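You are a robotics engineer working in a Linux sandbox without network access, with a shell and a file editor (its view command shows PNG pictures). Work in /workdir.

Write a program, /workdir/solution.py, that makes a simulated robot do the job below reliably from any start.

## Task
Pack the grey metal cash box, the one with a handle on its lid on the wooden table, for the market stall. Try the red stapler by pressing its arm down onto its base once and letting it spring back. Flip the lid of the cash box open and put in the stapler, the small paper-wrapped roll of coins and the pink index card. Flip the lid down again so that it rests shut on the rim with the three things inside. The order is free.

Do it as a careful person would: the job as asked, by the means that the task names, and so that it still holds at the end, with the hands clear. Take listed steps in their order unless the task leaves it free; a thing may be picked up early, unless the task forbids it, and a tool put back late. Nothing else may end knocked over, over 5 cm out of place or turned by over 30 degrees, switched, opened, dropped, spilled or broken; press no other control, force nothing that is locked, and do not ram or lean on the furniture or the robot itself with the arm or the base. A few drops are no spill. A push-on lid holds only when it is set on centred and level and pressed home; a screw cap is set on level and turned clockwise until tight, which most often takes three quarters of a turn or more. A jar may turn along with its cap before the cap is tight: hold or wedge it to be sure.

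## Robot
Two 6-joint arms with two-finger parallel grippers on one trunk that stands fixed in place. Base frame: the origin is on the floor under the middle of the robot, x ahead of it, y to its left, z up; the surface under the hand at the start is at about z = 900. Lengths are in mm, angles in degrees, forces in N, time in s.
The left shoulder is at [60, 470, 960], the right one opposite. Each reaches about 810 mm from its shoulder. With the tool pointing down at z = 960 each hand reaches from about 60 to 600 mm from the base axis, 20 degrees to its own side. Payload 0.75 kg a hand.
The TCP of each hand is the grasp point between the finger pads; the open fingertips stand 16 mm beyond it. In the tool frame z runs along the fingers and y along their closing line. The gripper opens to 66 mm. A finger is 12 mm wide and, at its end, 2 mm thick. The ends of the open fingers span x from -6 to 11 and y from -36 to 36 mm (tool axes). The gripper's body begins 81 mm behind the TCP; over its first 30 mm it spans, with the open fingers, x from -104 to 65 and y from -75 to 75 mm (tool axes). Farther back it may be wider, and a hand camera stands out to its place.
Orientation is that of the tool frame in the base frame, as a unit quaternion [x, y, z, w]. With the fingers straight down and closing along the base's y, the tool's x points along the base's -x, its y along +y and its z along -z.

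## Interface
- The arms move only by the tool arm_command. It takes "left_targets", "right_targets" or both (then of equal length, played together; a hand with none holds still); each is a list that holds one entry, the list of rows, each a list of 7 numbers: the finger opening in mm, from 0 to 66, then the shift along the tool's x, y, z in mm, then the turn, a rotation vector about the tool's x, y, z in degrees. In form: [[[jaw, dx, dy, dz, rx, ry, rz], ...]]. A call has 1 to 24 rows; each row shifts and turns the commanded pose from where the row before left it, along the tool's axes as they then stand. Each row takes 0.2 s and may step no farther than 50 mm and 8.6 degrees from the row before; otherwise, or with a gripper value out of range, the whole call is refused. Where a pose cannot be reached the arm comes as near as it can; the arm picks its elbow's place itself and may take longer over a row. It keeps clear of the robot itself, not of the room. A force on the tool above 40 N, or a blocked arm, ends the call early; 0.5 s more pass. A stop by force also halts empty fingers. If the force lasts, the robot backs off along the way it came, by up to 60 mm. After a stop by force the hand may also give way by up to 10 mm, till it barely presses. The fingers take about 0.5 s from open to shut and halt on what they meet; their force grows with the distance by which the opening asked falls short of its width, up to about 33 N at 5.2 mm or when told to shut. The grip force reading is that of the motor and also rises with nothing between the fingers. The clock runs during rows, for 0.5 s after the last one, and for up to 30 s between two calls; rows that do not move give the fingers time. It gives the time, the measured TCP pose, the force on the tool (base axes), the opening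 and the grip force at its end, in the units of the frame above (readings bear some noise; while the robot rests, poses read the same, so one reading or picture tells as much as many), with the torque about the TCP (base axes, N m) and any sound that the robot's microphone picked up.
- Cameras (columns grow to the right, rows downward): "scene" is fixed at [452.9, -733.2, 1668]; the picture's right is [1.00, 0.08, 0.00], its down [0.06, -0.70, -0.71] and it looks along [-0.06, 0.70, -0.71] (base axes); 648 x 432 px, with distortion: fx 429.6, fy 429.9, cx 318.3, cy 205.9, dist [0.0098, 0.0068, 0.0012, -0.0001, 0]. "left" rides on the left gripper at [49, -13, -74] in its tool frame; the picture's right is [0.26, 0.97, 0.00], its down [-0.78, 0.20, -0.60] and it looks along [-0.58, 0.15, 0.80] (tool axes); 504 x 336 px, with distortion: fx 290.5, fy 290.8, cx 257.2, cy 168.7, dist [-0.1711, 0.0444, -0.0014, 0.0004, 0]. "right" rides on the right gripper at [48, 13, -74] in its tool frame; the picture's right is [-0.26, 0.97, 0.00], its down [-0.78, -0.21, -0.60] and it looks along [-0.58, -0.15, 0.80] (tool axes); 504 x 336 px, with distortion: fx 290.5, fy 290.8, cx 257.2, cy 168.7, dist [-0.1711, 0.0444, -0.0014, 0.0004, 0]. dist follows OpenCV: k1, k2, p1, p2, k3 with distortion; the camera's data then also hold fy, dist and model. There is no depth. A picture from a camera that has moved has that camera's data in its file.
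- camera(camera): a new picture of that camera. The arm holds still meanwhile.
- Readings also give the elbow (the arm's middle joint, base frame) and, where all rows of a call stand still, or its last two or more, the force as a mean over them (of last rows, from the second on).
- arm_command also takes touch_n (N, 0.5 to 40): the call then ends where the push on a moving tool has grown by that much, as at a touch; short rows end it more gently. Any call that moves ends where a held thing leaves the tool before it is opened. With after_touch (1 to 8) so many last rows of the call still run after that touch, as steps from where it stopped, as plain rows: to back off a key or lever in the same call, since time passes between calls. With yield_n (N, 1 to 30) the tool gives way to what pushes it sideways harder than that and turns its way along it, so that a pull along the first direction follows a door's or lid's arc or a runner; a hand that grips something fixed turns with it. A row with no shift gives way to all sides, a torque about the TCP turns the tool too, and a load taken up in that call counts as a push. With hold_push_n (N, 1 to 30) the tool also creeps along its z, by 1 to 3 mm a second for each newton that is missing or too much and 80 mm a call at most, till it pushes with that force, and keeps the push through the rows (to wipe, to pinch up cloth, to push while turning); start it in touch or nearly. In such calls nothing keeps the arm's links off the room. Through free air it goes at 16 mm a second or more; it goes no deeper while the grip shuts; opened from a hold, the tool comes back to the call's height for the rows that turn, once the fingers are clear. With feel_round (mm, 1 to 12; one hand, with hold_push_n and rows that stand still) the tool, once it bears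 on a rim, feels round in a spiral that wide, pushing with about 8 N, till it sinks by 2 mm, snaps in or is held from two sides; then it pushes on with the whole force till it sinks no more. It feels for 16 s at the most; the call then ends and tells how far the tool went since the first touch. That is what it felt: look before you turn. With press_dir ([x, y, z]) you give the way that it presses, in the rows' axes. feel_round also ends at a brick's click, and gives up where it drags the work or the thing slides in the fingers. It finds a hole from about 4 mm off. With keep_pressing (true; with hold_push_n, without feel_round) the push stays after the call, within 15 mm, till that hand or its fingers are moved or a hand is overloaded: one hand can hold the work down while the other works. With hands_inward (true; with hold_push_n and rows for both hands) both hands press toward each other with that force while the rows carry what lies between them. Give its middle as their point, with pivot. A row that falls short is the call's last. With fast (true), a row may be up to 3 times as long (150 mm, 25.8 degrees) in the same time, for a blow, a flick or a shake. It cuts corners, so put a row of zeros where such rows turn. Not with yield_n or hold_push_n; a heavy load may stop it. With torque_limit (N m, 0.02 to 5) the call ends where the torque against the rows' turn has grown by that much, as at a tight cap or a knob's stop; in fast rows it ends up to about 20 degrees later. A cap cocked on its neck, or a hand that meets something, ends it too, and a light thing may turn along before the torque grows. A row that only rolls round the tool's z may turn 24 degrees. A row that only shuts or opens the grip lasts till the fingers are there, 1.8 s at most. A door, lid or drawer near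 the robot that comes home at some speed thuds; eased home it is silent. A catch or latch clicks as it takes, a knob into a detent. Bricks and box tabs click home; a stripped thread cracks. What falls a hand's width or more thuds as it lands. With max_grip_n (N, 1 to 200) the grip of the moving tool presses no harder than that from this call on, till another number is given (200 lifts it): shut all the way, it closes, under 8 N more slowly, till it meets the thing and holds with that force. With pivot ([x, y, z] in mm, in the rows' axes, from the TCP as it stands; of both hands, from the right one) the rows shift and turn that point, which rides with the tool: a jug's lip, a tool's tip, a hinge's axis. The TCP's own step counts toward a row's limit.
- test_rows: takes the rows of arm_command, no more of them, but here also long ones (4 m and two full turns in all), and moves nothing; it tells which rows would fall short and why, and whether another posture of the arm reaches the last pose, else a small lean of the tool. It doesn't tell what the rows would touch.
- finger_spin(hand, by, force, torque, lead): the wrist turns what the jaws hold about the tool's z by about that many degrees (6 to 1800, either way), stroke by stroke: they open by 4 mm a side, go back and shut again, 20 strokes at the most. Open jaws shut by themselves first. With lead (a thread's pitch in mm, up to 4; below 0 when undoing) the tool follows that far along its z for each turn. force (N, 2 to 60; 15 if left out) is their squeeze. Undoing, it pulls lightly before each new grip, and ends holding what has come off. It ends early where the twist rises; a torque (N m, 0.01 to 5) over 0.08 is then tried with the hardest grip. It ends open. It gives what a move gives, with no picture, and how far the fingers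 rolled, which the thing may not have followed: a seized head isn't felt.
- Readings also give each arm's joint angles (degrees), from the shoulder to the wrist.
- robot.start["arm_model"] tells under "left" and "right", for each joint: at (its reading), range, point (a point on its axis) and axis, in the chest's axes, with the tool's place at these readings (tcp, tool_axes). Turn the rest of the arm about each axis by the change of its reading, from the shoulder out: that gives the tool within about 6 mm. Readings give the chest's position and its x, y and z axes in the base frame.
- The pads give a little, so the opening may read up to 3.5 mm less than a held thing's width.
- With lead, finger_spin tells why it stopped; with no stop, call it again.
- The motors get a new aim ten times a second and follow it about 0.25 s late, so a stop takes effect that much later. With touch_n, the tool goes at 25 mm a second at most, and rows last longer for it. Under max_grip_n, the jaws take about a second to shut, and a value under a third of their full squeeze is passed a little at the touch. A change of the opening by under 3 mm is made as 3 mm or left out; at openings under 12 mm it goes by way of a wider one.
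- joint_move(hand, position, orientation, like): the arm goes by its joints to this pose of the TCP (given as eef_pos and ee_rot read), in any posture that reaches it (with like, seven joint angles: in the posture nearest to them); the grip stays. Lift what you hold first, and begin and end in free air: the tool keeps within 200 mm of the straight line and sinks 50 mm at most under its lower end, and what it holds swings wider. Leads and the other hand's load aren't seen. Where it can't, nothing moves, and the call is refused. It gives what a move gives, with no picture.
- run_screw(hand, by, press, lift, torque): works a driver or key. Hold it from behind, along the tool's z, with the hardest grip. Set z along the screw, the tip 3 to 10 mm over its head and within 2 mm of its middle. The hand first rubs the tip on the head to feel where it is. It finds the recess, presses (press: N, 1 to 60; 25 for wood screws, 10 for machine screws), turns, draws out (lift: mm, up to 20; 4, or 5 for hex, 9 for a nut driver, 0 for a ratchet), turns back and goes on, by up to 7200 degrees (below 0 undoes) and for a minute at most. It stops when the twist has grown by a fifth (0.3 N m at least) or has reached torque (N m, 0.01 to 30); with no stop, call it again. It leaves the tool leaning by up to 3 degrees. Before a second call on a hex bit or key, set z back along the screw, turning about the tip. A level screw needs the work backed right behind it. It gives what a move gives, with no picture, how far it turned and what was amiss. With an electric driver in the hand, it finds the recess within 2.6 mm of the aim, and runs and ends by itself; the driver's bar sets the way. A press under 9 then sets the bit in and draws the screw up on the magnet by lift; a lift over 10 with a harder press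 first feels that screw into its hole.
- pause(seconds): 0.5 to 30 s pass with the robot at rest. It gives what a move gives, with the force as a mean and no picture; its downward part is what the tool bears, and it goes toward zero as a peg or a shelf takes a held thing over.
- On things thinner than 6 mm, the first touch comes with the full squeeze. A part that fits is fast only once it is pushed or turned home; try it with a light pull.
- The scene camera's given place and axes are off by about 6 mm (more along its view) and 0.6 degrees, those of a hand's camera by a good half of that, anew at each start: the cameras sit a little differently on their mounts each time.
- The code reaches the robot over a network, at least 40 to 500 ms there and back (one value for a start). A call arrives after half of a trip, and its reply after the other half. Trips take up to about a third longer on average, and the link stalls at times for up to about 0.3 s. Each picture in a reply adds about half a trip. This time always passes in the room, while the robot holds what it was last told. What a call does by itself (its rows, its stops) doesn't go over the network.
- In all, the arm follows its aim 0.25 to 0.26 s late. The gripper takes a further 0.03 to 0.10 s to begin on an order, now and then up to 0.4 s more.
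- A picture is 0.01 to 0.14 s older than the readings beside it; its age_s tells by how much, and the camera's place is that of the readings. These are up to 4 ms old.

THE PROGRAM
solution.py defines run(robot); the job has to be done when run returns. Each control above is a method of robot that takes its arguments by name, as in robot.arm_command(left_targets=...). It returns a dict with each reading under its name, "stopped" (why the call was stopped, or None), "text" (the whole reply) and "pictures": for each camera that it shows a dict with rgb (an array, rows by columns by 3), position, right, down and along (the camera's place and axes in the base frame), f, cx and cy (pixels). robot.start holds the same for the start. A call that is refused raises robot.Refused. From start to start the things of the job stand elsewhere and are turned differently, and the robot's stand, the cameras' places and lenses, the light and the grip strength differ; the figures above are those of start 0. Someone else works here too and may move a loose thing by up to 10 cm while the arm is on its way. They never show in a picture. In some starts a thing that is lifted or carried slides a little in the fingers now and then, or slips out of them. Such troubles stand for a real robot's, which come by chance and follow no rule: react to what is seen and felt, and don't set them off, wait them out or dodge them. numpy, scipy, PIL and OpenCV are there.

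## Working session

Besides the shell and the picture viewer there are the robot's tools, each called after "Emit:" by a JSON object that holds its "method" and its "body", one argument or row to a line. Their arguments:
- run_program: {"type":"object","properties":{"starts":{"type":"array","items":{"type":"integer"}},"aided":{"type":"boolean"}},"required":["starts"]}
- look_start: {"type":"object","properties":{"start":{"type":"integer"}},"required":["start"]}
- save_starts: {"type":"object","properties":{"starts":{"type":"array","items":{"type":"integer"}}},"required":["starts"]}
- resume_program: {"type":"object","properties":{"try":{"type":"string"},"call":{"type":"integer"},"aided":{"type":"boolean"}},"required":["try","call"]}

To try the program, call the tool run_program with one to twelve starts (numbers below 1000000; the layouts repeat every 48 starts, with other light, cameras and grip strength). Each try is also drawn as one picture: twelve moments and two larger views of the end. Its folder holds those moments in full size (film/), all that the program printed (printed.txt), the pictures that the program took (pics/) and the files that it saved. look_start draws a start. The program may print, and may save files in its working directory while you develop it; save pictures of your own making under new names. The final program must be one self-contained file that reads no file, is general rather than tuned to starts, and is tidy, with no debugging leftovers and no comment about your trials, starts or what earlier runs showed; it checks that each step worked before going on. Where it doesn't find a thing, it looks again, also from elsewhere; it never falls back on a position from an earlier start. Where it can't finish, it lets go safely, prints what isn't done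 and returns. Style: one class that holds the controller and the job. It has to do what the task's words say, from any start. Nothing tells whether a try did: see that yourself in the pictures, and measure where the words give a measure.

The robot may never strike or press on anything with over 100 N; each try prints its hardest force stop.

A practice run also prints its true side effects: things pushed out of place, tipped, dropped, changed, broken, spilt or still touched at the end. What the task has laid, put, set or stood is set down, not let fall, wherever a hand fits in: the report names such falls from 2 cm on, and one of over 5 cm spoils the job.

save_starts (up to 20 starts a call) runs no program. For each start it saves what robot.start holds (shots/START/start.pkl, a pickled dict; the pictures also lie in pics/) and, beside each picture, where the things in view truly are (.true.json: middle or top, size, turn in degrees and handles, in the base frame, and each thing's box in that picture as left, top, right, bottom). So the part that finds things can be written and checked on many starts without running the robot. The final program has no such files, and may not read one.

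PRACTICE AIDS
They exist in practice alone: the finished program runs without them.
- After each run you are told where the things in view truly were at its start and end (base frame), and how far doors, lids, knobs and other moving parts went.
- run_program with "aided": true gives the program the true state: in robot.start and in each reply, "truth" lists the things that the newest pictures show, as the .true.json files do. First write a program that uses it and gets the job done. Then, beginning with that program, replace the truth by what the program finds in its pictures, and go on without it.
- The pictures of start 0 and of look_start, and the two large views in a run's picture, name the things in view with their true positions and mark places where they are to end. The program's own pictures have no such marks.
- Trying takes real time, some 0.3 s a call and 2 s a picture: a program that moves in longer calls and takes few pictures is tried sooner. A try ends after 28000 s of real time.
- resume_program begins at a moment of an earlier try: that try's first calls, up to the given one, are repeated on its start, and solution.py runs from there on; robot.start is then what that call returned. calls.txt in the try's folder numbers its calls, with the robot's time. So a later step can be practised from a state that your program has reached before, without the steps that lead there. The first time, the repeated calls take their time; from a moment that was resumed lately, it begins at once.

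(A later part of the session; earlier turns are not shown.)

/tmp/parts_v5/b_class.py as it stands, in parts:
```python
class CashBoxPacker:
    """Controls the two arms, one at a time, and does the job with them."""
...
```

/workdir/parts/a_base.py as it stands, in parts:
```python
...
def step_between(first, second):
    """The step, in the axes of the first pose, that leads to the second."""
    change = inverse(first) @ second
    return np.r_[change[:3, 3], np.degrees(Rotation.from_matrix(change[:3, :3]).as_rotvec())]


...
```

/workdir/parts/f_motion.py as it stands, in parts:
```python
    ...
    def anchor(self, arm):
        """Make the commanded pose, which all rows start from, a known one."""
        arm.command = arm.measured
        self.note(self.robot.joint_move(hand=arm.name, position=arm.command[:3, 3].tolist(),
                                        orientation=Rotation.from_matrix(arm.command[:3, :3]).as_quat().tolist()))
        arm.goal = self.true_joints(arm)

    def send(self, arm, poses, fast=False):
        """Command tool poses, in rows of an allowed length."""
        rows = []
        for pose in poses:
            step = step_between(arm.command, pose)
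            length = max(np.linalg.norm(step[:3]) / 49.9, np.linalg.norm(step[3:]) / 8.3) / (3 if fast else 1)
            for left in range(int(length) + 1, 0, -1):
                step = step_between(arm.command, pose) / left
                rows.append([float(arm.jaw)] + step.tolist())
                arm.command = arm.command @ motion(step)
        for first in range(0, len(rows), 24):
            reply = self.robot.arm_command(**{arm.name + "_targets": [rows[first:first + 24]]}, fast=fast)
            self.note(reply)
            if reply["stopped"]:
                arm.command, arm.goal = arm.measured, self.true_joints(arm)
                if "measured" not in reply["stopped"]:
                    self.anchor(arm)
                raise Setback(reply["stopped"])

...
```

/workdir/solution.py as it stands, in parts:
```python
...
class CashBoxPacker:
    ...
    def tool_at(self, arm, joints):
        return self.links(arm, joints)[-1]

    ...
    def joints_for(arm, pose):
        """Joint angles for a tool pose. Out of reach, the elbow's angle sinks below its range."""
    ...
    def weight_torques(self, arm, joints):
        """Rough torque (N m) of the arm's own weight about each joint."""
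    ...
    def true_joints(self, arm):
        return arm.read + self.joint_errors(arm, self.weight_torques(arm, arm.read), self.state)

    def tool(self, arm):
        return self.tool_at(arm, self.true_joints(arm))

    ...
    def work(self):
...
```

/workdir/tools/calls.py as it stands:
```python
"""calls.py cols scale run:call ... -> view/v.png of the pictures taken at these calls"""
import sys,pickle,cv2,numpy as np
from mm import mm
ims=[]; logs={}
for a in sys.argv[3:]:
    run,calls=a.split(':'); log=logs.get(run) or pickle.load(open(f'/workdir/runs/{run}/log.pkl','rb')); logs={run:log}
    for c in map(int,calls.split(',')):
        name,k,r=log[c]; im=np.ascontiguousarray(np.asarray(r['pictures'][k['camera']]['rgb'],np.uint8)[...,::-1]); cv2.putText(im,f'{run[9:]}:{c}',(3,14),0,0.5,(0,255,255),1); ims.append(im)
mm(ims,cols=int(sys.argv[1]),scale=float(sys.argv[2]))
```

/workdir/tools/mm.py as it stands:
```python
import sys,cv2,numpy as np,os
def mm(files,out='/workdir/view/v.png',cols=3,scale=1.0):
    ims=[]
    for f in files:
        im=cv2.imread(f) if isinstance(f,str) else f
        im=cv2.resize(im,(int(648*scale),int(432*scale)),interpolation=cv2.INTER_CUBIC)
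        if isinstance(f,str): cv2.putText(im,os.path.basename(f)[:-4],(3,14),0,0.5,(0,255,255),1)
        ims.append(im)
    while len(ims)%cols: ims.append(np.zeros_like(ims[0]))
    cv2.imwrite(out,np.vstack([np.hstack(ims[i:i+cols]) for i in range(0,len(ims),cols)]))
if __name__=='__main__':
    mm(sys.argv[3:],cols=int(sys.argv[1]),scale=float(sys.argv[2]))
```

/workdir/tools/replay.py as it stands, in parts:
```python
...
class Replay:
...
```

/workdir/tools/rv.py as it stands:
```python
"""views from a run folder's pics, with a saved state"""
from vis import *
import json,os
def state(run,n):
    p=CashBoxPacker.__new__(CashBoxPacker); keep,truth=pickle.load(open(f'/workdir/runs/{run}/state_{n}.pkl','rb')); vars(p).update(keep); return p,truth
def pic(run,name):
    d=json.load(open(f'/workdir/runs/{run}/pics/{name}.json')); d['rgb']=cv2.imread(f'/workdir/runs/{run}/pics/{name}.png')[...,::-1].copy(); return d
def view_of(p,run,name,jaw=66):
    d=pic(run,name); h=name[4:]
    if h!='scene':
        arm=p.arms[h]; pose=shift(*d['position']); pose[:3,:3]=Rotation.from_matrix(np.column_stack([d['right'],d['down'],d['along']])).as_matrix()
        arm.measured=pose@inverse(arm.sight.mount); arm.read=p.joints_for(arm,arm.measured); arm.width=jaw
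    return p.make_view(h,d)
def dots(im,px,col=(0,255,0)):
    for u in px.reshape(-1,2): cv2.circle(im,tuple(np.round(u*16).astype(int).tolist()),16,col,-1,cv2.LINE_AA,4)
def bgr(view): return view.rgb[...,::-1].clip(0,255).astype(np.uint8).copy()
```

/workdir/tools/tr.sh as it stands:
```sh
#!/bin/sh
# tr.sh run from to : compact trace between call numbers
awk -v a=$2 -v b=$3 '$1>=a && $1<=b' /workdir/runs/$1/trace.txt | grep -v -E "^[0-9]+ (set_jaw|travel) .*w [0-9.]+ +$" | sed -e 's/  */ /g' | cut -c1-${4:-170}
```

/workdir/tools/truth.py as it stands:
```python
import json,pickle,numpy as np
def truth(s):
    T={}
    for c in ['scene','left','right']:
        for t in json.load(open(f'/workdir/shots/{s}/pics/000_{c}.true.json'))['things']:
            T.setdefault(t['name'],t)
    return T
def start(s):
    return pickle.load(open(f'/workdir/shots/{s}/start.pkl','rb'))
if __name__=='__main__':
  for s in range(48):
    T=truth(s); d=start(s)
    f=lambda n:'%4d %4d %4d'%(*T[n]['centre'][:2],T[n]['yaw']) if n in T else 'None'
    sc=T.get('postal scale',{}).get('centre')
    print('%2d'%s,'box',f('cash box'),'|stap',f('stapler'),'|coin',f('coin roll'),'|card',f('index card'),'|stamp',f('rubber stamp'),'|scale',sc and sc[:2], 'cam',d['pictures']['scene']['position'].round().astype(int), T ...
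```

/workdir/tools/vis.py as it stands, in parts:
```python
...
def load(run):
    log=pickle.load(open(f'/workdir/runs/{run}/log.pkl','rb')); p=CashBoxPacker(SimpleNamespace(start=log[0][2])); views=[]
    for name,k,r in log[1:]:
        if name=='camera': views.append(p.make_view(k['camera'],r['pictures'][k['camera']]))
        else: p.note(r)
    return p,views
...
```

```bash
cd /workdir && sh tools/tr.sh 040_start66 65 100 140; cd tools; cat > t_miss.py <<'E'
from vis import *
from replay import Replay,Done
run,a,b=sys.argv[1],int(sys.argv[2]),int(sys.argv[3])
log=pickle.load(open(f'/workdir/runs/{run}/log.pkl','rb')); ns={}; exec(open(f'/workdir/runs/{run}/solution.py').read(),ns)
robot=Replay(log); p=ns['CashBoxPacker'](robot); dr=p.drive; D=[]
def drive(arm,path,free=True):
    bias=arm.bias.copy(); before=arm.read.copy(); dr(arm,path,free)
    D.append(dict(call=robot.i,arm=arm.name,free=free,n=len(path),heading=arm.heading.copy(),bias=np.where(arm.heading>0,*bias),miss=p.true_joints(arm)-arm.goal,read=arm.read.copy(),before=before,cmd=p.joints_for(arm,arm.command),torque=p.weight_torques(arm,arm.read),e=(p.tool(arm)-p.tool_at(arm,arm.goal))[:3,3]))
    d=D[-1]
    if a<=robot.i<=b: print(robot.i,arm.name[0],int(free),'%2d'%len(path),''.join('+-'[h<0] for h in map(int,arm.heading)),'moved',' '.join('%5.1f'%x for x in arm.read-before),'| bias',' '.join('%4.1f'%x for x in d['bias']),'| miss',' '.join('%4.1f'%x for x in d['miss']),'| %.0f'%np.linalg.norm(d['e']))
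p.drive=drive
try: p.work()
except Done: pass
pickle.dump(D,open(f'/tmp/miss_{run}.pkl','wb'))
E
OMP_NUM_THREADS=1 python3 t_miss.py 040_start56 190 226
```

```text
67 see r coin roll True coin[ 1.3 -0.1 -0.7] cash[ 2.2 -0.6 1.1] lid 0.0
67 >> take coin roll t=132 cpu=25 real=211
71 see l coin roll True coin[-1.4 1.4 1.3] cash[ 0.7 -2. -0.1] lid 0.0
73 see l coin roll True coin[-1.7 2.3 1. ] cash[ 0.6 -2. -0.2] lid 0.0
75 glide l [297 -88 941] e [ 0 1 -2] F [-8 19 0] el73 w 37.0 
79 see l coin roll True coin[ -8.8 -53.6 -25.4] cash[ 0.6 -2. -0.2] lid 0.0
79 << SETBACK take the coin roll has been moved
79 << SETBACK set_aside the coin roll has been moved
79 << SETBACK open_lid the coin roll has been moved
79 >> recover t=155 cpu=25 real=239
81 glide l [290 -69 973] e [ 2 1 -5] F [ 9 -21 -1] el77 w 52.9 
81 >> inspect t=159 cpu=25 real=243
84 see l cash box True cash[ 0.7 -3.5 0.1] lid 0.0
84 lid_shows_shut True true lid -0.0
84 >> open_lid t=167 cpu=27 real=254
84 >> set_aside coin roll [438. 65. -9.] t=167 cpu=33 real=261
84 >> take coin roll t=167 cpu=36 real=264
86 see l coin roll True coin[-1.3 2.1 1. ] cash[ 1.3 -2.6 -0.1] lid 0.0
88 see l coin roll True coin[-1.4 2.3 0.9] cash[ 1.4 -2.3 -0.2] lid 0.0
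90 glide l [296 -89 942] e [-1 1 -1] F [-8 18 0] el75 w 37.0 
92 see l coin roll True coin[ 13.2 -108.3 88.8] cash[ 1.4 -2.3 -0.2] lid 0.0
92 << SETBACK take the coin roll has been moved
92 << SETBACK set_aside the coin roll has been moved
92 << SETBACK open_lid the coin roll has been moved
92 >> recover t=189 cpu=36 real=288
94 glide l [285 -71 969] e [-1 -1 -6] F [ 9 -20 -1] el78 w 52.9 
94 >> inspect t=193 cpu=36 real=293
97 see l cash box True cash[ 1.7 -3.7 -0.1] lid 0.0
97 lid_shows_shut True true lid -0.0
97 >> open_lid t=201 cpu=38 real=304
97 >> set_aside coin roll [437. 65. -9.] t=201 cpu=44 real=311
97 << SETBACK set_aside there is no other place for the coin roll
97 << SETBACK open_lid there is no other place for the coin roll
97 >> recover t=201 cpu=49 real=317
98 glide l [ 378 165 1222] e [ 1 -2 -3] F [ 3 0 -9] el75 w 65.8 
98 >> inspect t=214 cpu=49 real=330
100 see l cash box True cash[ 2. -3.5 -0. ] lid 0.0
100 lid_shows_shut True true lid -0.0
100 >> open_lid t=216 cpu=50 real=334
100 >> set_aside coin roll [437. 67. -8.] t=216 cpu=56 real=342
100 << SETBACK set_aside there is no other place for the coin roll
100 << SETBACK open_lid there is no other place for the coin roll
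100 >> recover t=216 cpu=61 real=347
Could not yet open the lid: the lid did not come up.
Could not yet open the lid: the lid fell shut again.
Could not yet open the lid: the lid fell shut again.
190 l 0  5 +--++- moved   0.2  -2.4  -6.4  -0.3   8.9  -0.4 | bias -0.1  0.4  0.1  0.3 -0.1  0.2 | miss  0.2  0.0 -0.3 -0.3  0.4 -0.4 | 1
192 l 1  4 ----+- moved  -2.4  -3.1  -0.0  -4.6   7.4  -2.9 | bias  0.0  0.4  0.1 -0.0 -0.1  0.2 | miss  0.1  0.0 -0.2 -0.0  0.1 -0.3 | 1
194 l 1 14 +-++++ moved  48.9 -36.6  11.8   4.7  22.1  32.5 | bias -0.1  0.4  0.1  0.3 -0.1  0.2 | miss -0.0 -0.2  0.1 -0.2  0.0 -0.3 | 1
196 r 1 39 +++--- moved  30.9  28.2  37.9 -113.9 -88.3 -144.6 | bias -0.6 -0.2 -0.5  0.6  0.2  0.5 | miss  0.3  1.1 -1.5  0.0 -0.4 -0.2 | 8
198 r 1  9 +++-+- moved   4.3   1.8  12.2  -6.7  15.4 -32.5 | bias -0.5  0.2 -1.3  0.6 -0.7  0.4 | miss  0.0  0.7 -0.8 -0.3  0.3 -0.1 | 4
199 r 1  2 +-+-+- moved   0.0  -0.2   0.6   0.3  -0.0  -0.4 | bias -0.5  0.7 -1.9  0.5 -0.6  0.4 | miss  0.1  0.5 -0.2 -0.1  0.3 -0.4 | 2
200 r 1  2 +-+-+- moved   0.0  -0.4   0.2   0.1   0.1   0.1 | bias -0.4  1.1 -2.0  0.4 -0.5  0.2 | miss  0.1  0.1 -0.0  0.1  0.4 -0.3 | 1
203 r 1  4 -+---- moved  -3.2   3.9  -8.0  -1.1  -3.3  -0.7 | bias  0.1  0.4  0.4  0.5  0.1  0.1 | miss -0.4  0.3 -2.2  0.1 -0.3  0.1 | 14
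Could not yet put the index card in: the hand has met something.
205 r 0  4 +-++++ moved   3.2  -3.7   5.7   2.2   3.2   1.8 | bias  0.0  0.0  0.0  0.0  0.0  0.0 | miss -0.4  1.1 -2.1  0.8 -0.4  0.1 | 8
206 r 1 15 ---+++ moved -10.7 -31.9 -14.9  44.1  27.0  15.9 | bias  0.0  0.0  0.0  0.0  0.0  0.0 | miss -0.7  0.8 -0.2  0.7 -0.3  1.3 | 8
208 r 1 13 +++--+ moved   4.4  28.9   6.7 -45.2 -43.2  24.2 | bias  0.0  0.0  0.0  0.0  0.0  0.4 | miss -0.5  0.9 -1.9  0.3 -0.5  0.3 | 8
210 r 1 10 +++-+- moved   3.3   1.7  11.5  -6.7  12.6 -36.3 | bias -0.4  0.3 -0.7  0.2 -0.3  0.0 | miss  0.0  0.5 -1.4  0.4 -0.1  0.5 | 6
211 r 1  2 +-+-+- moved   0.1   0.1   0.9  -0.3   0.4  -0.6 | bias -0.4  0.6 -1.4  0.5 -0.4  0.4 | miss  0.1  0.6 -0.5  0.1  0.3 -0.1 | 2
212 r 1  2 +-+-+- moved  -0.0  -0.3   0.4  -0.1   0.1  -0.1 | bias -0.3  1.0 -1.9  0.6 -0.2  0.4 | miss  0.1  0.2 -0.2 -0.0  0.4 -0.2 | 1
215 r 1  4 -+---- moved  -2.5   4.1  -7.9  -0.5  -2.9  -1.1 | bias -0.3  0.5 -0.1  0.6 -0.2  0.3 | miss -0.0  0.3 -1.7 -0.1  0.1  0.1 | 11
216 r 1  2 --+--- moved  -0.0  -0.3   1.5   0.2   0.0  -0.2 | bias -0.3  1.2 -2.0  0.5 -0.1  0.4 | miss -0.0  0.1 -0.2  0.1  0.1 -0.1 | 1
218 r 1  6 -+---- moved  -1.7   3.5  -6.8  -0.3  -2.5  -1.4 | bias -0.3  0.7 -0.4  0.6 -0.0  0.3 | miss  0.1  0.2 -1.4  0.0 -0.1 -0.2 | 10
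220 r 1 11 ---+-- moved  -5.5  -8.6  -5.0   9.6 -11.2 -15.0 | bias -0.3  1.3 -0.8  0.3 -0.1  0.2 | miss -0.2 -0.2 -0.4 -0.6 -0.1  1.2 | 6
223 r 1 51 ++++++ moved -57.3 -19.7  14.2 185.5  27.7 132.7 | bias -0.3  0.7 -2.1 -0.2 -0.1  0.5 | miss  0.3 -0.2  2.8  2.0 -0.6 -2.0 | 13
225 r 1  7 -+++-- moved   0.0   5.0   4.7   5.8  -2.9 -11.5 | bias -0.3  0.6 -1.8  0.1 -0.1  1.0 | miss  0.3  0.3  2.1  2.0  0.0 -2.5 | 13
Could not yet put the index card in: the hand has met something.
226 r 1 20 +++--+ moved  55.0  17.1 -44.7 -107.9 -19.1 154.3 | bias  0.0  0.0  0.0  0.0  0.0  0.0 | miss -0.5  0.6 -0.9  0.9 -0.3  0.1 | 5
Could not yet put the index card in: the hand has met something.
Could not yet shut the lid: the lid is still open.
Could not yet put the cash box back in its place: the cash box cannot be turned.
```

```bash
cd /workdir/tools; python3 - <<'E'
from vis import *
run='040_start56'; D=pickle.load(open(f'/tmp/miss_{run}.pkl','rb')); log=pickle.load(open(f'/workdir/runs/{run}/log.pkl','rb'))
p=CashBoxPacker(SimpleNamespace(start=log[0][2])); arm=p.arms['right']
for d in D:
    if d['arm']=='right' and d['free'] and d['n']>4 and 85<d['call']<330: print(d['call'],d['read'].astype(int),step_between(p.tool_at(arm,d['cmd']),p.tool_at(arm,d['read'])),d['read']-d['cmd'])
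for i,(n,k,r) in enumerate(log):
    if k.get('fast') or n=='joint_move': print(i,n,r['text'][:200].replace('\n',' '))
import collections,re
c=collections.Counter(re.sub(r'[-\d.]+','#',r['text'].split('time:')[0])[:250] for n,k,r in log if n=='arm_command'); print(c)
E
```

```text
101 [ 45 -13  95   0  59 104] [-2.7 -7.9 15.6  2.1 -0.6 -0.1] [-0.1  1.4  1.   0.  -0.3 -0.2]
103 [ -5  13  79  57 107  10] [-2.2 -4.8  3.7  0.5  0.4  1. ] [ 0.2  0.4  0.6 -0.6 -0.2  0.2]
105 [ -5  34  74  66  98 -23] [ 3.6 -6.   3.9  0.4  1.   1.4] [ 0.3  0.3  0.6 -0.8  0.2  0.5]
107 [ -3  36  80  67  93 -29] [ 0.7 -3.  -1.   0.5  0.4  0.4] [-0.1  0.3 -0.3 -0.7  0.2  0.3]
113 [ 9 -1 65 50 96 78] [-13.3   0.2  12.1   1.7   0.5   1.7] [ 0.3  1.8  0.6 -0.1  0.  -0. ]
116 [ 5  6 66 51 93 78] [-0.7  0.5  0.7  0.3 -0.2  0.3] [ 0.1  0.3 -0.4 -0.3  0.2  0.5]
118 [ -5  13  75  56 107  20] [-2.3 -0.3  1.9  0.4 -0.1  0.2] [ 0.3  0.3 -0.3 -0.4 -0.2  0.3]
120 [ -5  35  73  66  98 -23] [ 3.1 -5.7  4.2  0.   1.2  1.6] [ 0.3  0.6  0.3 -0.5  0.5  0.8]
122 [ -2  36  80  67  92 -29] [ 0.5 -2.6  0.3  0.4  0.5  0.3] [ 0.   0.4 -0.4 -0.6  0.2  0.3]
127 [ -6  11  72  66 100  66] [-19.1  -0.1   7.7   0.9   0.9   2.2] [ 0.2  2.2  0.7 -0.1 -0.1 -0.4]
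129 [ -6  13  79  57 107  13] [-2.4  0.   1.5  0.3  0.1  0.6] [ 0.3  0.5 -0.5 -0.2 -0.1  0.7]
131 [ -5  35  73  66  97 -23] [ 2.8 -7.   2.4  0.1  0.9  1.5] [ 0.   0.6  0.4 -0.6  0.4  0.5]
134 [ -2  37  79  67  92 -28] [ 0.2 -4.1  1.5  0.4  0.5  0.5] [ 0.1  0.6 -0.3 -0.5  0.1  0.4]
142 [ -2  10  68  62 100  70] [-19.2   0.9   8.2   1.1   0.7   2.3] [ 0.1  2.4  0.4 -0.1  0.  -0.2]
144 [ -4  12  79  54 106   3] [-2.4  0.   1.4  0.1 -0.   0.5] [ 0.2  0.4 -0.3 -0.  -0.2  0.6]
146 [ -5  36  73  67  97 -22] [ 3.  -5.9  4.1  0.1  1.2  1.2] [ 0.3  0.6  0.3 -0.6  0.5  0.5]
150 [ -2  37  79  68  92 -28] [-0.4 -3.   0.4  0.   0.6  0.2] [ 0.   0.7 -0.7 -0.3  0.5  0.2]
156 [11 -1 69 49 95 72] [-11.7   0.8   9.5   1.6   0.7   1.3] [ 0.1  2.1 -0.3  0.   0.5 -0. ]
158 [ 46   1  54   2 125  49] [-4.7  1.7  6.6 -1.   1.   1.2] [-1.3 -0.2  1.9  1.6 -1.8  0.8]
196 [  77   29   92 -111   37  -95] [ 1.8  3.5  7.5 -0.8 -0.1  1.8] [-0.5  1.1 -2.   0.8  0.1  0.5]
198 [  82   31  104 -117   52 -127] [ 1.5  1.2  8.5  0.  -0.3  1.6] [-0.6  1.  -2.   0.4 -0.6  0.6]
206 [  71    0   87  -71   79 -111] [-15.6 -13.3  10.5  -0.4  -1.2  -1.4] [-0.6  2.2  0.7  0.5 -0.6  1.1]
208 [  75   28   94 -117   36  -86] [ 0.5  3.3  8.1 -0.6 -0.1  1.4] [-0.6  1.1 -1.9  0.5 -0.2  0.5]
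210 [  79   30  105 -123   49 -123] [ 0.6  1.4  8.4  0.1 -0.5  2. ] [-0.5  1.  -2.1  0.8 -0.6  0.7]
218 [  75   37   94 -125   44 -126] [-0.4 -4.3  4.4  0.2 -0.6  0.9] [-0.1  1.1 -1.1  0.8  0.1  0.3]
220 [  69   28   89 -116   33 -141] [ -1.7 -30.7  10.5   2.2  -0.5  -0.2] [-0.3  3.3 -0.4 -0.5  0.1  1.7]
223 [ 12   9 103  69  60  -8] [-3.9 -4.5  3.1 -0.8 -0.7  0.3] [-0.2  0.7  0.7  1.6 -0.9 -1.7]
225 [ 12  14 108  75  57 -20] [-0.2 -3.   5.2 -1.1  0.3  0.7] [ 0.1  1.1  0.3  2.   0.2 -1.4]
226 [ 67  31  63 -32  38 134] [-3.6 -0.9  6.4  0.4 -0.   1.1] [-0.6  0.9 -0.8  1.1 -0.1 -0.1]
228 [ 67  33  70 -42  31 145] [-1.7  3.4  5.  -0.2 -0.1  1.3] [-0.4  1.  -1.5  0.6  0.1  0.3]
241 [ 52 -15  94  -9  47 144] [-4.2 -5.  15.2  0.7 -0.7  1.1] [-0.3  1.5  0.9  0.2 -1.4  1.1]
243 [ 47   0  55   2 125  48] [-2.7  0.4  8.7 -1.   0.5  0.9] [-0.9 -1.3  3.8  1.2 -2.8  0.6]
274 [  77   30   93 -108   38  -93] [ 1.2  2.5  7.7 -1.  -0.1  2. ] [-0.4  1.3 -1.9  0.5  0.4  1.1]
276 [  81   32  104 -115   54 -128] [ 2.2 -0.1  8.  -0.  -0.3  1.8] [-0.5  1.2 -2.   0.3 -0.4  1. ]
285 [  72    6   78  -70   88 -109] [-16.1 -13.3   9.   -0.5  -0.9  -1.5] [-0.4  2.1  0.7  0.7 -0.5  1. ]
287 [  76   28   93 -111   35  -93] [ 1.9  3.3  7.1 -0.9 -0.1  1.4] [-0.4  1.1 -1.9  0.8  0.3  0.2]
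289 [  80   30  105 -119   51 -125] [ 2.2  0.4  8.1  0.  -0.3  1.5] [-0.4  1.2 -2.1  0.5 -0.6  0.5]
298 [  76   37   93 -120   46 -128] [ 0.5 -5.   4.3  0.2 -0.6  0.9] [-0.   1.2 -1.2  0.7  0.2  0.4]
300 [  71   28   89 -111   36 -144] [  0.2 -30.9   9.6   2.1  -0.8  -0.2] [ 0.   3.4 -0.6  0.2  0.5  1.2]
303 [ 19  -5 122  78  32  -2] [-0.5 -1.8  5.  -0.9 -0.2  0.4] [ 0.3  0.8  0.5  3.7 -0.7 -3.3]
305 [ 19   0 127  97  31 -25] [ 0.7 -2.2  5.5 -0.6  0.1  0.7] [ 0.4  1.1  0.1  3.3  0.2 -2.6]
316 [  9 -14  96  54  73  68] [-14.4  -5.3  11.6   0.2   0.6   2.2] [-0.3  0.9  2.8  1.5 -1.5 -1.2]
318 [ 22  -8 110   8  75  75] [ 1.7  3.7  4.8 -1.   1.3  0.7] [-0.4  0.4  0.6  1.6 -1.6 -0.2]
1 joint_move time: 0.9 left_eef_pos: [300.1, 469.4, 1157.5] left_ee_rot: [-0.001, 1.0, 0.0, -0.004] left_ft_force: [0.5, -0.3, 4.8] left_torque: [0.03, -0.06, -0.02] left_grip_width: 66.0 left_grasp_force: 0.1 lef
2 joint_move time: 1.9 left_eef_pos: [300.1, 469.4, 1157.5] left_ee_rot: [-0.001, 1.0, 0.0, -0.004] left_ft_force: [1.1, 0.3, 5.0] left_torque: [0.07, -0.03, 0.01] left_grip_width: 66.0 left_grasp_force: 0.1 left_
110 arm_command time: 205.5 left_eef_pos: [292.9, 464.1, 1159.9] left_ee_rot: [-0.002, 0.999, -0.031, -0.019] left_ft_force: [9.9, -1.6, 6.9] left_torque: [0.02, -0.24, 0.05] left_grip_width: 13.9 left_grasp_force: 0
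125 arm_command time: 236.5 left_eef_pos: [292.8, 464.1, 1159.9] left_ee_rot: [-0.002, 0.999, -0.031, -0.019] left_ft_force: [8.5, -1.1, 6.5] left_torque: [0.06, -0.26, 0.04] left_grip_width: 13.9 left_grasp_force: 0
140 arm_command time: 263.3 left_eef_pos: [292.8, 464.1, 1159.8] left_ee_rot: [-0.002, 0.999, -0.031, -0.019] left_ft_force: [9.6, -0.8, 6.4] left_torque: [0.06, -0.3, 0.06] left_grip_width: 13.9 left_grasp_force: 0.
153 arm_command time: 287.8 left_eef_pos: [292.8, 464.1, 1159.8] left_ee_rot: [-0.002, 0.999, -0.031, -0.02] left_ft_force: [8.7, -1.2, 6.5] left_torque: [0.06, -0.26, 0.07] left_grip_width: 13.9 left_grasp_force: 0.
Counter({'': 333})
```

```bash
cd /workdir/tools; python3 - <<'E'
from vis import *
import collections,re,os
run='040_start56'; D=pickle.load(open(f'/tmp/miss_{run}.pkl','rb')); log=pickle.load(open(f'/workdir/runs/{run}/log.pkl','rb'))
print(log[154][2]['text'][-420:-300]); print([ (j['range']) for j in log[0][2]['arm_model']['right']['joints']] if 'joints' in log[0][2]['arm_model']['right'] else log[0][2]['arm_model']['right'].keys())
for d in D:
    if 150<=d['call']<=160: print(d['call'],d['cmd'],d['read'],log[d['call']][2]['right_joint angles'])
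c=collections.Counter()
for run in [r for r in os.listdir('/workdir/runs') if r[:3]=='040']:
    log=pickle.load(open(f'/workdir/runs/{run}/log.pkl','rb'))
    for i,(n,k,r) in enumerate(log):
        if n=='arm_command':
            for l in r['text'].split('\n'):
                if not re.match('left_|right_|chest|time',l): c[re.sub(r'[-\d.]+','#',l)[:200]]+=1
print(c)
E
```

```text
right_ee_rot: [-0.121, 0.719, 0.672, -0.126]
right_ft_force: [13.7, 3.9, -1.6]
right_torque: [-0.1, -0.05, 0.46]
right_g
dict_keys(['at', 'range', 'point', 'axis', 'slides', 'tcp', 'tool_axes'])
150 [ -2.6  36.6  79.8  68.8  91.8 -28.6] [ -2.6  37.3  79.1  68.5  92.3 -28.4] [-2.6, 37.4, 0.0, 79.0, 68.4, 92.3, -28.3]
151 [ -0.6  33.1  82.4  69.7  89.5 -28.8] [ -0.8  35.9  82.   69.3  89.8 -28.6] [-0.8, 36.1, 0.0, 81.8, 69.2, 89.9, -28.6]
154 [18.7 25.5 68.5 86.8 90.7 -5.6] [18.6 28.2 68.4 86.2 91.1 -5.6] [18.6, 28.3, 0.0, 68.2, 86.1, 91.1, -5.5]
155 [12.  28.2 65.5 85.7 97.8 -4.9] [12.3 28.5 66.4 85.6 97.3 -5.2] [12.3, 28.7, 0.0, 66.2, 85.6, 97.4, -5.1]
156 [11.5 -3.8 69.6 49.4 94.6 72.7] [11.6 -1.6 69.3 49.4 95.1 72.7] [11.6, -1.5, 0.0, 69.2, 49.5, 95.1, 72.6]
158 [ 48.    1.9  52.5   1.2 127.3  48.9] [ 46.8   1.7  54.4   2.9 125.6  49.7] [46.8, 1.7, 0.0, 54.3, 2.9, 125.6, 49.6]
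160 [-43.8  22.8  69.   -8.   92.7 -26.9] [-43.6  22.7  70.2  -8.   92.6 -26.4] [46.8, 1.7, 0.0, 54.3, 2.8, 125.7, 49.4]
Counter({"right joints allow a turn about the tool's z of: [#, #]": 1555, "left joints allow a turn about the tool's z of: [#, #]": 1092, 'stops so far: #': 48, 'heard: thud': 12, 'heard: click': 12, 'stopped in row # (right hand): the held thing left the tool; the commanded pose is now the measured one': 1, 'heard: thud, click': 1, 'stopped in row # (left hand): the held thing left the tool; the commanded pose is now the measured one': 1, 'right hand out of reach, approached as far as the arm can: row # (row #: joint # at its end (# is at the shoulder); short by # mm and # degrees)': 1, 'stopped in row # (left hand): the arm was blocked (hand on something outside); the commanded pose is now the measured one': 1})
```

```bash
cd /workdir/tools; python3 - <<'E'
from vis import *
log=pickle.load(open(f'/workdir/runs/040_start56/log.pkl','rb'))
print(log[0][2]['arm_model']['right']['range'],log[0][2]['arm_model']['left']['range'])
for i,(n,k,r) in enumerate(log):
    if 'out of reach' in r.get('text',''): print(i,[l for l in r['text'].split('\n') if 'reach' in l],r['stopped'],[x for x in r if not x.startswith(('left','right'))])
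E
python3 calls.py 3 1.0 040_start66:71,73,79,92 2>&1 | tail -3
```

```text
[[-175.0, 175.0], [-104.0, 70.0], [0.0, 0.0], [2.0, 178.0], [-175.0, 175.0], [-105.0, 126.0], [-175.0, 175.0]] [[-175.0, 175.0], [-104.0, 70.0], [0.0, 0.0], [2.0, 178.0], [-175.0, 175.0], [-105.0, 126.0], [-175.0, 175.0]]
158 ['right hand out of reach, approached as far as the arm can: row 12 (row 12: joint 5 at its end (1 is at the shoulder); short by 4.0 mm and 2.0 degrees)'] None ['stopped', 'text', 'time', 'chest position', 'chest axes', 'truth', 'pictures']
```

View /workdir/view/v.png

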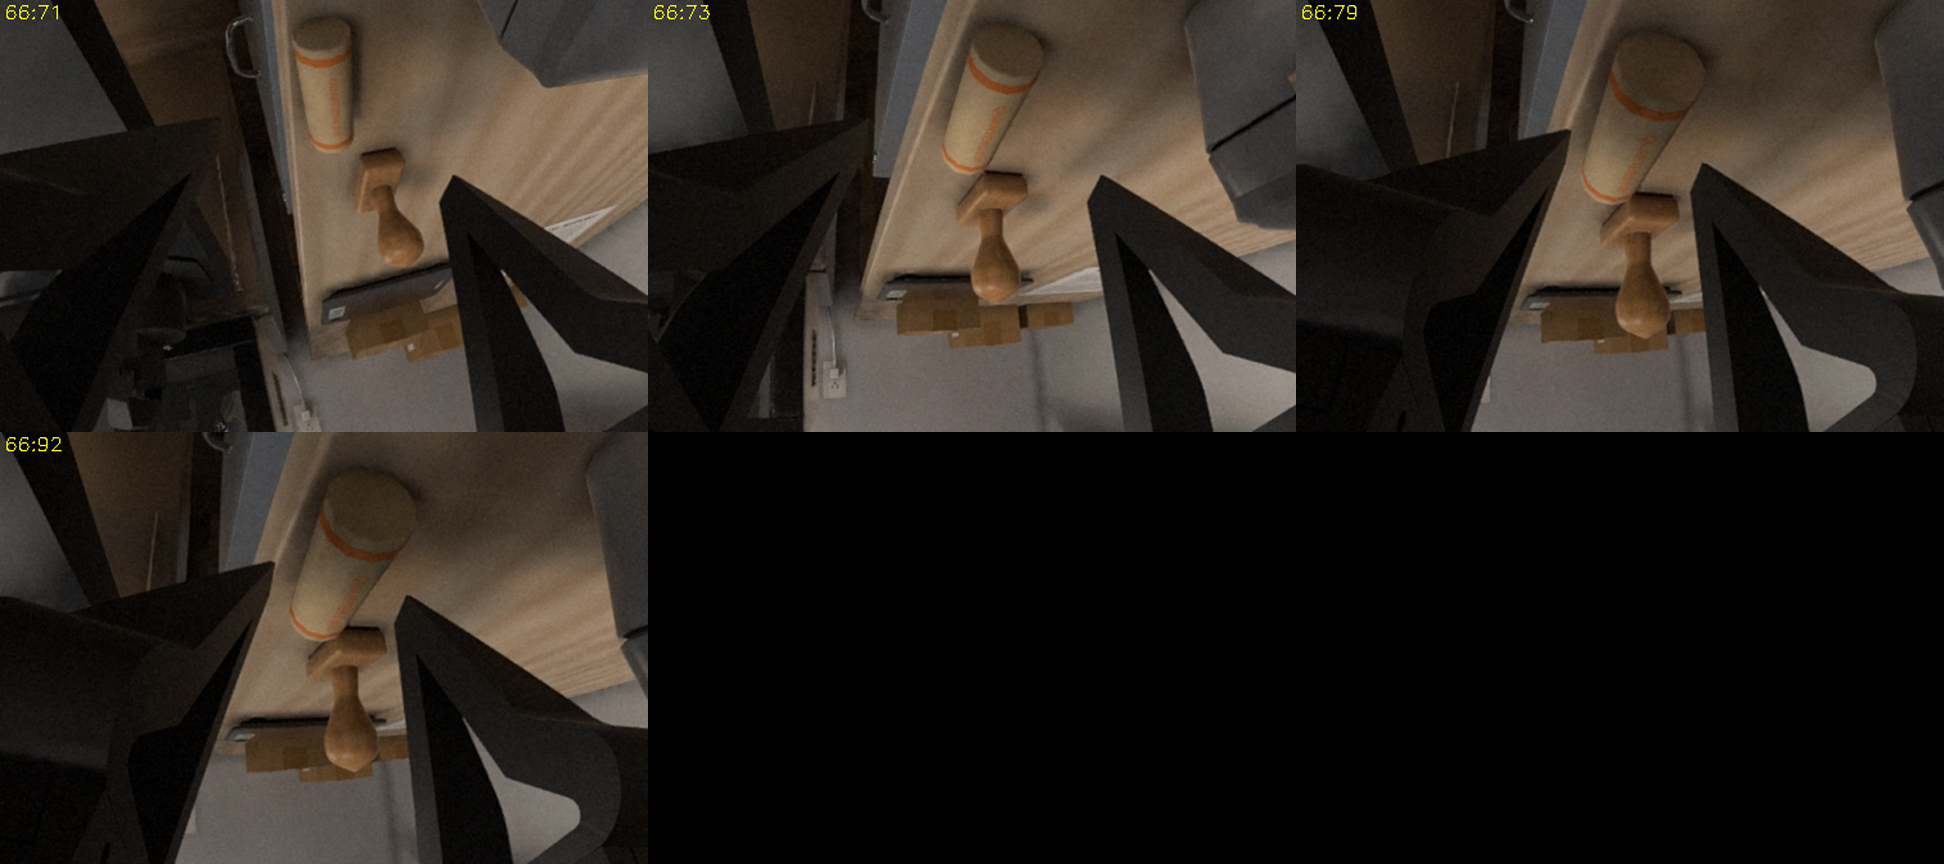

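```bash
cd /workdir/tools; export OMP_NUM_THREADS=1; ls ../runs | grep ^040 | xargs -P2 -n1 python3 replay.py 2>&1 | grep -v "^Could"; cat b_thing.py
```

```text
040_start50 48
040_start49 48
040_start52 51
040_start53 replay ended at 311 of 311
040_start53 55
040_start54 replay ended at 231 of 231
040_start54 45
040_start56 replay ended at 422 of 422
040_start56 79
040_start58 44
040_start60 55
040_start61 replay ended at 324 of 324
040_start61 61
040_start62 49
040_start84 replay ended at 281 of 281
040_start84 54
040_start66 replay ended at 113 of 113
040_start66 23
"""tracking benchmark for the wanted things: unmoved and moved priors"""
from replay import *
def cases(runs):
    for run in runs:
        for m in moments(run):
            n=m['wanted']
            if n not in PACKED or m['name']=='scene': continue
            T=m['truth']; p,v=revive(m); e=err(p.place_of(n),T,n)
            if abs(e).max()>12:
                p.state[p.slots[n]]=tp(T,n)+err(p.place_of(BOX),T,BOX)*[1,1,0]
            if n==STAPLER and abs(err(p.place_of(n),T,n,360)[2])>90: continue
            yield run,m,p,v,n,p.in_sight(v,p.camera_pose(v),p.spots(n)).mean()
def verdict(p,v,n):
    planned=p.place_of(n)
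    try: p.check_in_place(v,n)
    except Setback as e: return 'M' if 'moved' in str(e) else 'N'
    return '.'
if __name__=='__main__':
  rng=np.random.default_rng(1); R=[]
  for run,m,p,v,n,share in cases(sys.argv[1:]):
    st,cov=p.state.copy(),p.covariance.copy(); true=p.place_of(n); row=[]; vs=''
    for k in range(4):
        p.state,p.covariance=st.copy(),cov.copy(); a=rng.uniform(0,6.28); d=[0,rng.uniform(25,45),rng.uniform(45,70),rng.uniform(70,100)][k]
        p.state[p.slots[n]]+=[d*np.cos(a),d*np.sin(a),rng.uniform(-8,8)*min(d/40,1)]
        p.dbg=None; vs+=verdict(p,v,n); k or not p.dbg or print('  part',run[4:],m['call'],n,np.round(p.dbg,2).tolist()); e=p.place_of(n)-true; e[2]=wrapped(e[2],180); row+=[np.hypot(*e[:2])+abs(e[2])*.7]
    R.append((n,share>.5,vs[0]!='.',vs[1:].count('.')))
    if vs[0]!='.' or '.' in vs[1:] or row[0]>8: print(run[4:],m['call'],n,'share %.2f'%share,vs,np.array(row))
  for n in PACKED:
    for f in (0,1):
        r=[x for x in R if x[0]==n and x[1]==f]; print(n,'full' if f else 'part',len(r),'false',sum(x[2] for x in r),'missed',sum(x[3] for x in r))
```

```bash
cd /workdir; grep ">>\|<<" runs/040_start61/trace.txt | cut -c1-60 | sed -n 3,40p | sed 's/ t=.*//' | paste - - -; sh tools/tr.sh 040_start61 50 66 130;  sh tools/tr.sh 040_start61 218 250 130; sh tools/tr.sh 040_start84 207 228 130
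```

```text
35 >> open_lid	35 >> set_aside stapler  [ 497. -209. -159.]	35 >> take  stapler 
52 >> put  	64 >> set_aside coin roll  [ 497. -209. -159.]	64 >> take  coin roll 
75 >> put  	90 >> slide_box [ 497. -209. -159.]	126 >> inspect 
128 >> pack index card	128 >> drag_card  	147 >> drag_card  
168 >> take  index card 	184 >> put  	196 >> inspect
199 >> pack coin roll	199 >> take  coin roll 	214 >> put  
225 >> inspect	228 >> pack stapler	228 >> take  stapler 
240 << SETBACK take the stapler has been moved	240 << SETBACK pack the stapler has been moved	240 >> recover
242 >> inspect	244 >> pack stapler	244 >> take  stapler 
246 << SETBACK take the stapler has been moved	246 << SETBACK pack the stapler has been moved	246 >> recover
247 >> inspect	249 >> pack stapler	249 >> shut_lid
268 >> inspect 	270 << SETBACK shut_lid the lid is still open	270 << SETBACK pack the lid is still open
270 >> recover	271 >> inspect	
50 glide r [467 56 940] e [ 0 -2 -1] F [-16 -20 -2] el60 w 56.0 
51 set_jaw r [467 57 941] e [ 0 -1 -1] F [-5 -8 2] el60 w 32.6 stap[471,65,917,-117,2] 
52 glide r [ 466 59 1009] e [-1 1 -2] F [ -4 -5 -13] el49 w 32.6 stap[470,66,985,-117,2] 
52 >> put t=93 cpu=17 real=145
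53 travel r [ 549 -491 1009] e [-1 0 -2] F [18 -1 0] el104 w 32.6 stap[559,-489,983,-164,2] 
54 see r None False cash[-1.5 2.1 -0.2] lid 0.0
55 glide r [ 550 -493 952] e [-1 -2 -3] F [ 4 -2 5] el110 w 32.6 stap[560,-491,926,-165,2] 
58 glide r [ 550 -490 943] e [-1 1 1] F [ 3 -2 8] el111 w 32.6 stap[559,-488,917,-164,2] 
59 glide r [ 551 -490 943] e [1 1 4] F [ 3 -2 8] el111 w 32.6 stap[561,-488,917,-164,2] 
59 sink r [ 551 -490 943] e [1 1 4] F [ 3 -2 8] el111 w 32.6 
60 set_jaw r [ 551 -489 941] e [1 2 1] F [4 0 7] el111 w 43.8 stap[561,-488,916,-164,0] 
61 glide r [ 515 -499 986] e [0 0 5] F [15 -2 -2] el115 w 43.8 
64 see r stapler True cash[-1.6 2. -0.2] stap[ 0.1 1.1 -0.3] lid 0.0
64 >> set_aside coin roll [ 497. -209. -159.] t=113 cpu=18 real=186
64 >> take coin roll t=113 cpu=20 real=188
66 see r coin roll True coin[-3.4 1.9 0.7] cash[-2.4 0.8 -0.2] lid 0.0
221 glide r [ 419 -194 928] e [1 0 1] F [4 3 5] el88 w 25.0 coin[416,-196,919,-139,2] 
222 glide r [ 419 -193 927] e [1 0 3] F [ 5 4 11] el88 w 24.6 coin[416,-196,919,-139,5] inde[468,-174,905,-158,0] 
223 glide r [ 419 -192 927] e [1 1 6] F [ 7 3 15] el88 w 24.0 coin[416,-195,920,-139,8] inde[468,-174,906,-158,1] 
223 sink r [ 419 -192 927] e [1 1 6] F [ 7 3 15] el88 w 24.0 
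224 set_jaw r [ 418 -191 927] e [0 2 6] F [ 1 2 10] el88 w 33.0 cash[487,-197,926,20,0] coin[416,-196,918,-139,3] inde[469,-175,90
225 glide r [ 420 -197 985] e [-1 2 4] F [-3 0 -9] el82 w 33.0 
225 >> inspect t=376 cpu=35 real=638
228 see r cash box True cash[-0.2 2.2 -0.2] lid 105.0
228 lid_shows_shut False true lid 105.0
228 see r coin roll True coin[ 0.4 2.3 -0.5] cash[-0.3 2.4 -0.2] lid 105.0
228 >> pack stapler t=382 cpu=36 real=647
228 >> take stapler t=382 cpu=36 real=647
230 see r stapler True cash[-0.2 2.3 -0.2] stap[ 0.6 0.6 -0.3] lid 105.0
235 see r None False cash[ 0.1 2.4 -0.2] lid 105.0
237 glide r [ 563 -490 963] e [ 1 -2 0] F [ 5 -1 7] el73 w 56.0 
240 see r None False cash[-0. 2.4 -0.2] lid 105.0
240 << SETBACK take the stapler has been moved
240 << SETBACK pack the stapler has been moved
240 >> recover t=396 cpu=37 real=667
242 glide r [ 554 -488 999] e [-2 1 -4] F [-3 1 -9] el71 w 65.9 
242 >> inspect t=400 cpu=37 real=671
244 see r cash box True cash[ 1.2 3.1 -0.4] lid 105.0
244 lid_shows_shut False true lid 105.0
244 >> pack stapler t=405 cpu=38 real=679
244 >> take stapler t=405 cpu=38 real=680
246 see r stapler True cash[ 1.3 3.2 -0.4] stap[181.6 72.5 -19.7] lid 105.0
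246 << SETBACK take the stapler has been moved
246 << SETBACK pack the stapler has been moved
246 >> recover t=411 cpu=38 real=688
247 glide r [ 546 -495 1052] e [-1 -2 -7] F [ -3 1 -10] el73 w 65.9 
247 >> inspect t=413 cpu=38 real=690
249 see r cash box True cash[-0.4 3.5 -0.1] lid 105.0
249 lid_shows_shut False true lid 105.0
249 >> pack stapler t=417 cpu=39 real=697
249 >> shut_lid t=417 cpu=40 real=697
207 see r cash box True cash[-0.9 -2.9 -0.5] lid 0.0
207 lid_shows_shut True true lid -0.0
207 >> open_lid t=366 cpu=44 real=619
207 >> set_aside stapler [415. 3. 155.] t=366 cpu=46 real=622
207 >> take stapler t=366 cpu=50 real=626
210 see l stapler True stap[-3.2 -1.3 0.6] cash[-2.1 -2. -0.5] lid 0.0
211 travel l [390 193 997] e [-1 -4 4] F [3 0 6] el83 w 66.0 stap[371,262,916,-171,0] 
213 see l None False cash[-2.4 -1.4 -0.6] lid 0.0
213 << SETBACK take the stapler does not show where it was
213 << SETBACK set_aside the stapler does not show where it was
213 << SETBACK open_lid the stapler does not show where it was
213 >> recover t=386 cpu=51 real=653
214 glide l [ 393 198 1039] e [0 1 5] F [ 1 -2 -8] el77 w 66.0 
214 >> inspect t=387 cpu=51 real=655
216 see l cash box True cash[-3.6 -2.6 -0.2] lid 0.0
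216 lid_shows_shut True true lid -0.0
216 >> open_lid t=392 cpu=53 real=663
216 >> set_aside stapler [412. 3. 155.] t=392 cpu=56 real=666
216 >> take stapler t=392 cpu=60 real=670
218 see l stapler True stap[26.7 3.3 -1.3] cash[-3.3 -2.3 -0.6] lid 0.0
218 << SETBACK take the stapler has been moved
218 << SETBACK set_aside the stapler has been moved
218 << SETBACK open_lid the stapler has been moved
218 >> recover t=403 cpu=60 real=683
219 glide l [ 405 231 1091] e [1 2 5] F [-1 -1 -8] el73 w 66.0 
219 >> inspect t=404 cpu=60 real=685
221 see l cash box True cash[-3.2 -2.9 -0.2] lid 0.0
221 lid_shows_shut True true lid -0.0
221 >> open_lid t=408 cpu=62 real=693
221 >> set_aside stapler [413. 3. 155.] t=408 cpu=65 real=696
221 >> take stapler t=408 cpu=69 real=700
223 see l stapler True stap[-4.7 -1.8 0.3] cash[-3.2 -3. -0.2] lid 0.0
223 << SETBACK take the stapler has been moved
223 << SETBACK set_aside the stapler has been moved
223 << SETBACK open_lid the stapler has been moved
223 >> recover t=419 cpu=70 real=713
224 glide l [ 415 285 1089] e [2 1 3] F [ 2 -1 -9] el83 w 66.0 
224 >> inspect t=421 cpu=70 real=715
226 see l cash box True cash[-2.8 -3.2 -0.2] lid 0.0
226 lid_shows_shut True true lid -0.0
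226 >> open_lid t=424 cpu=71 real=722
```

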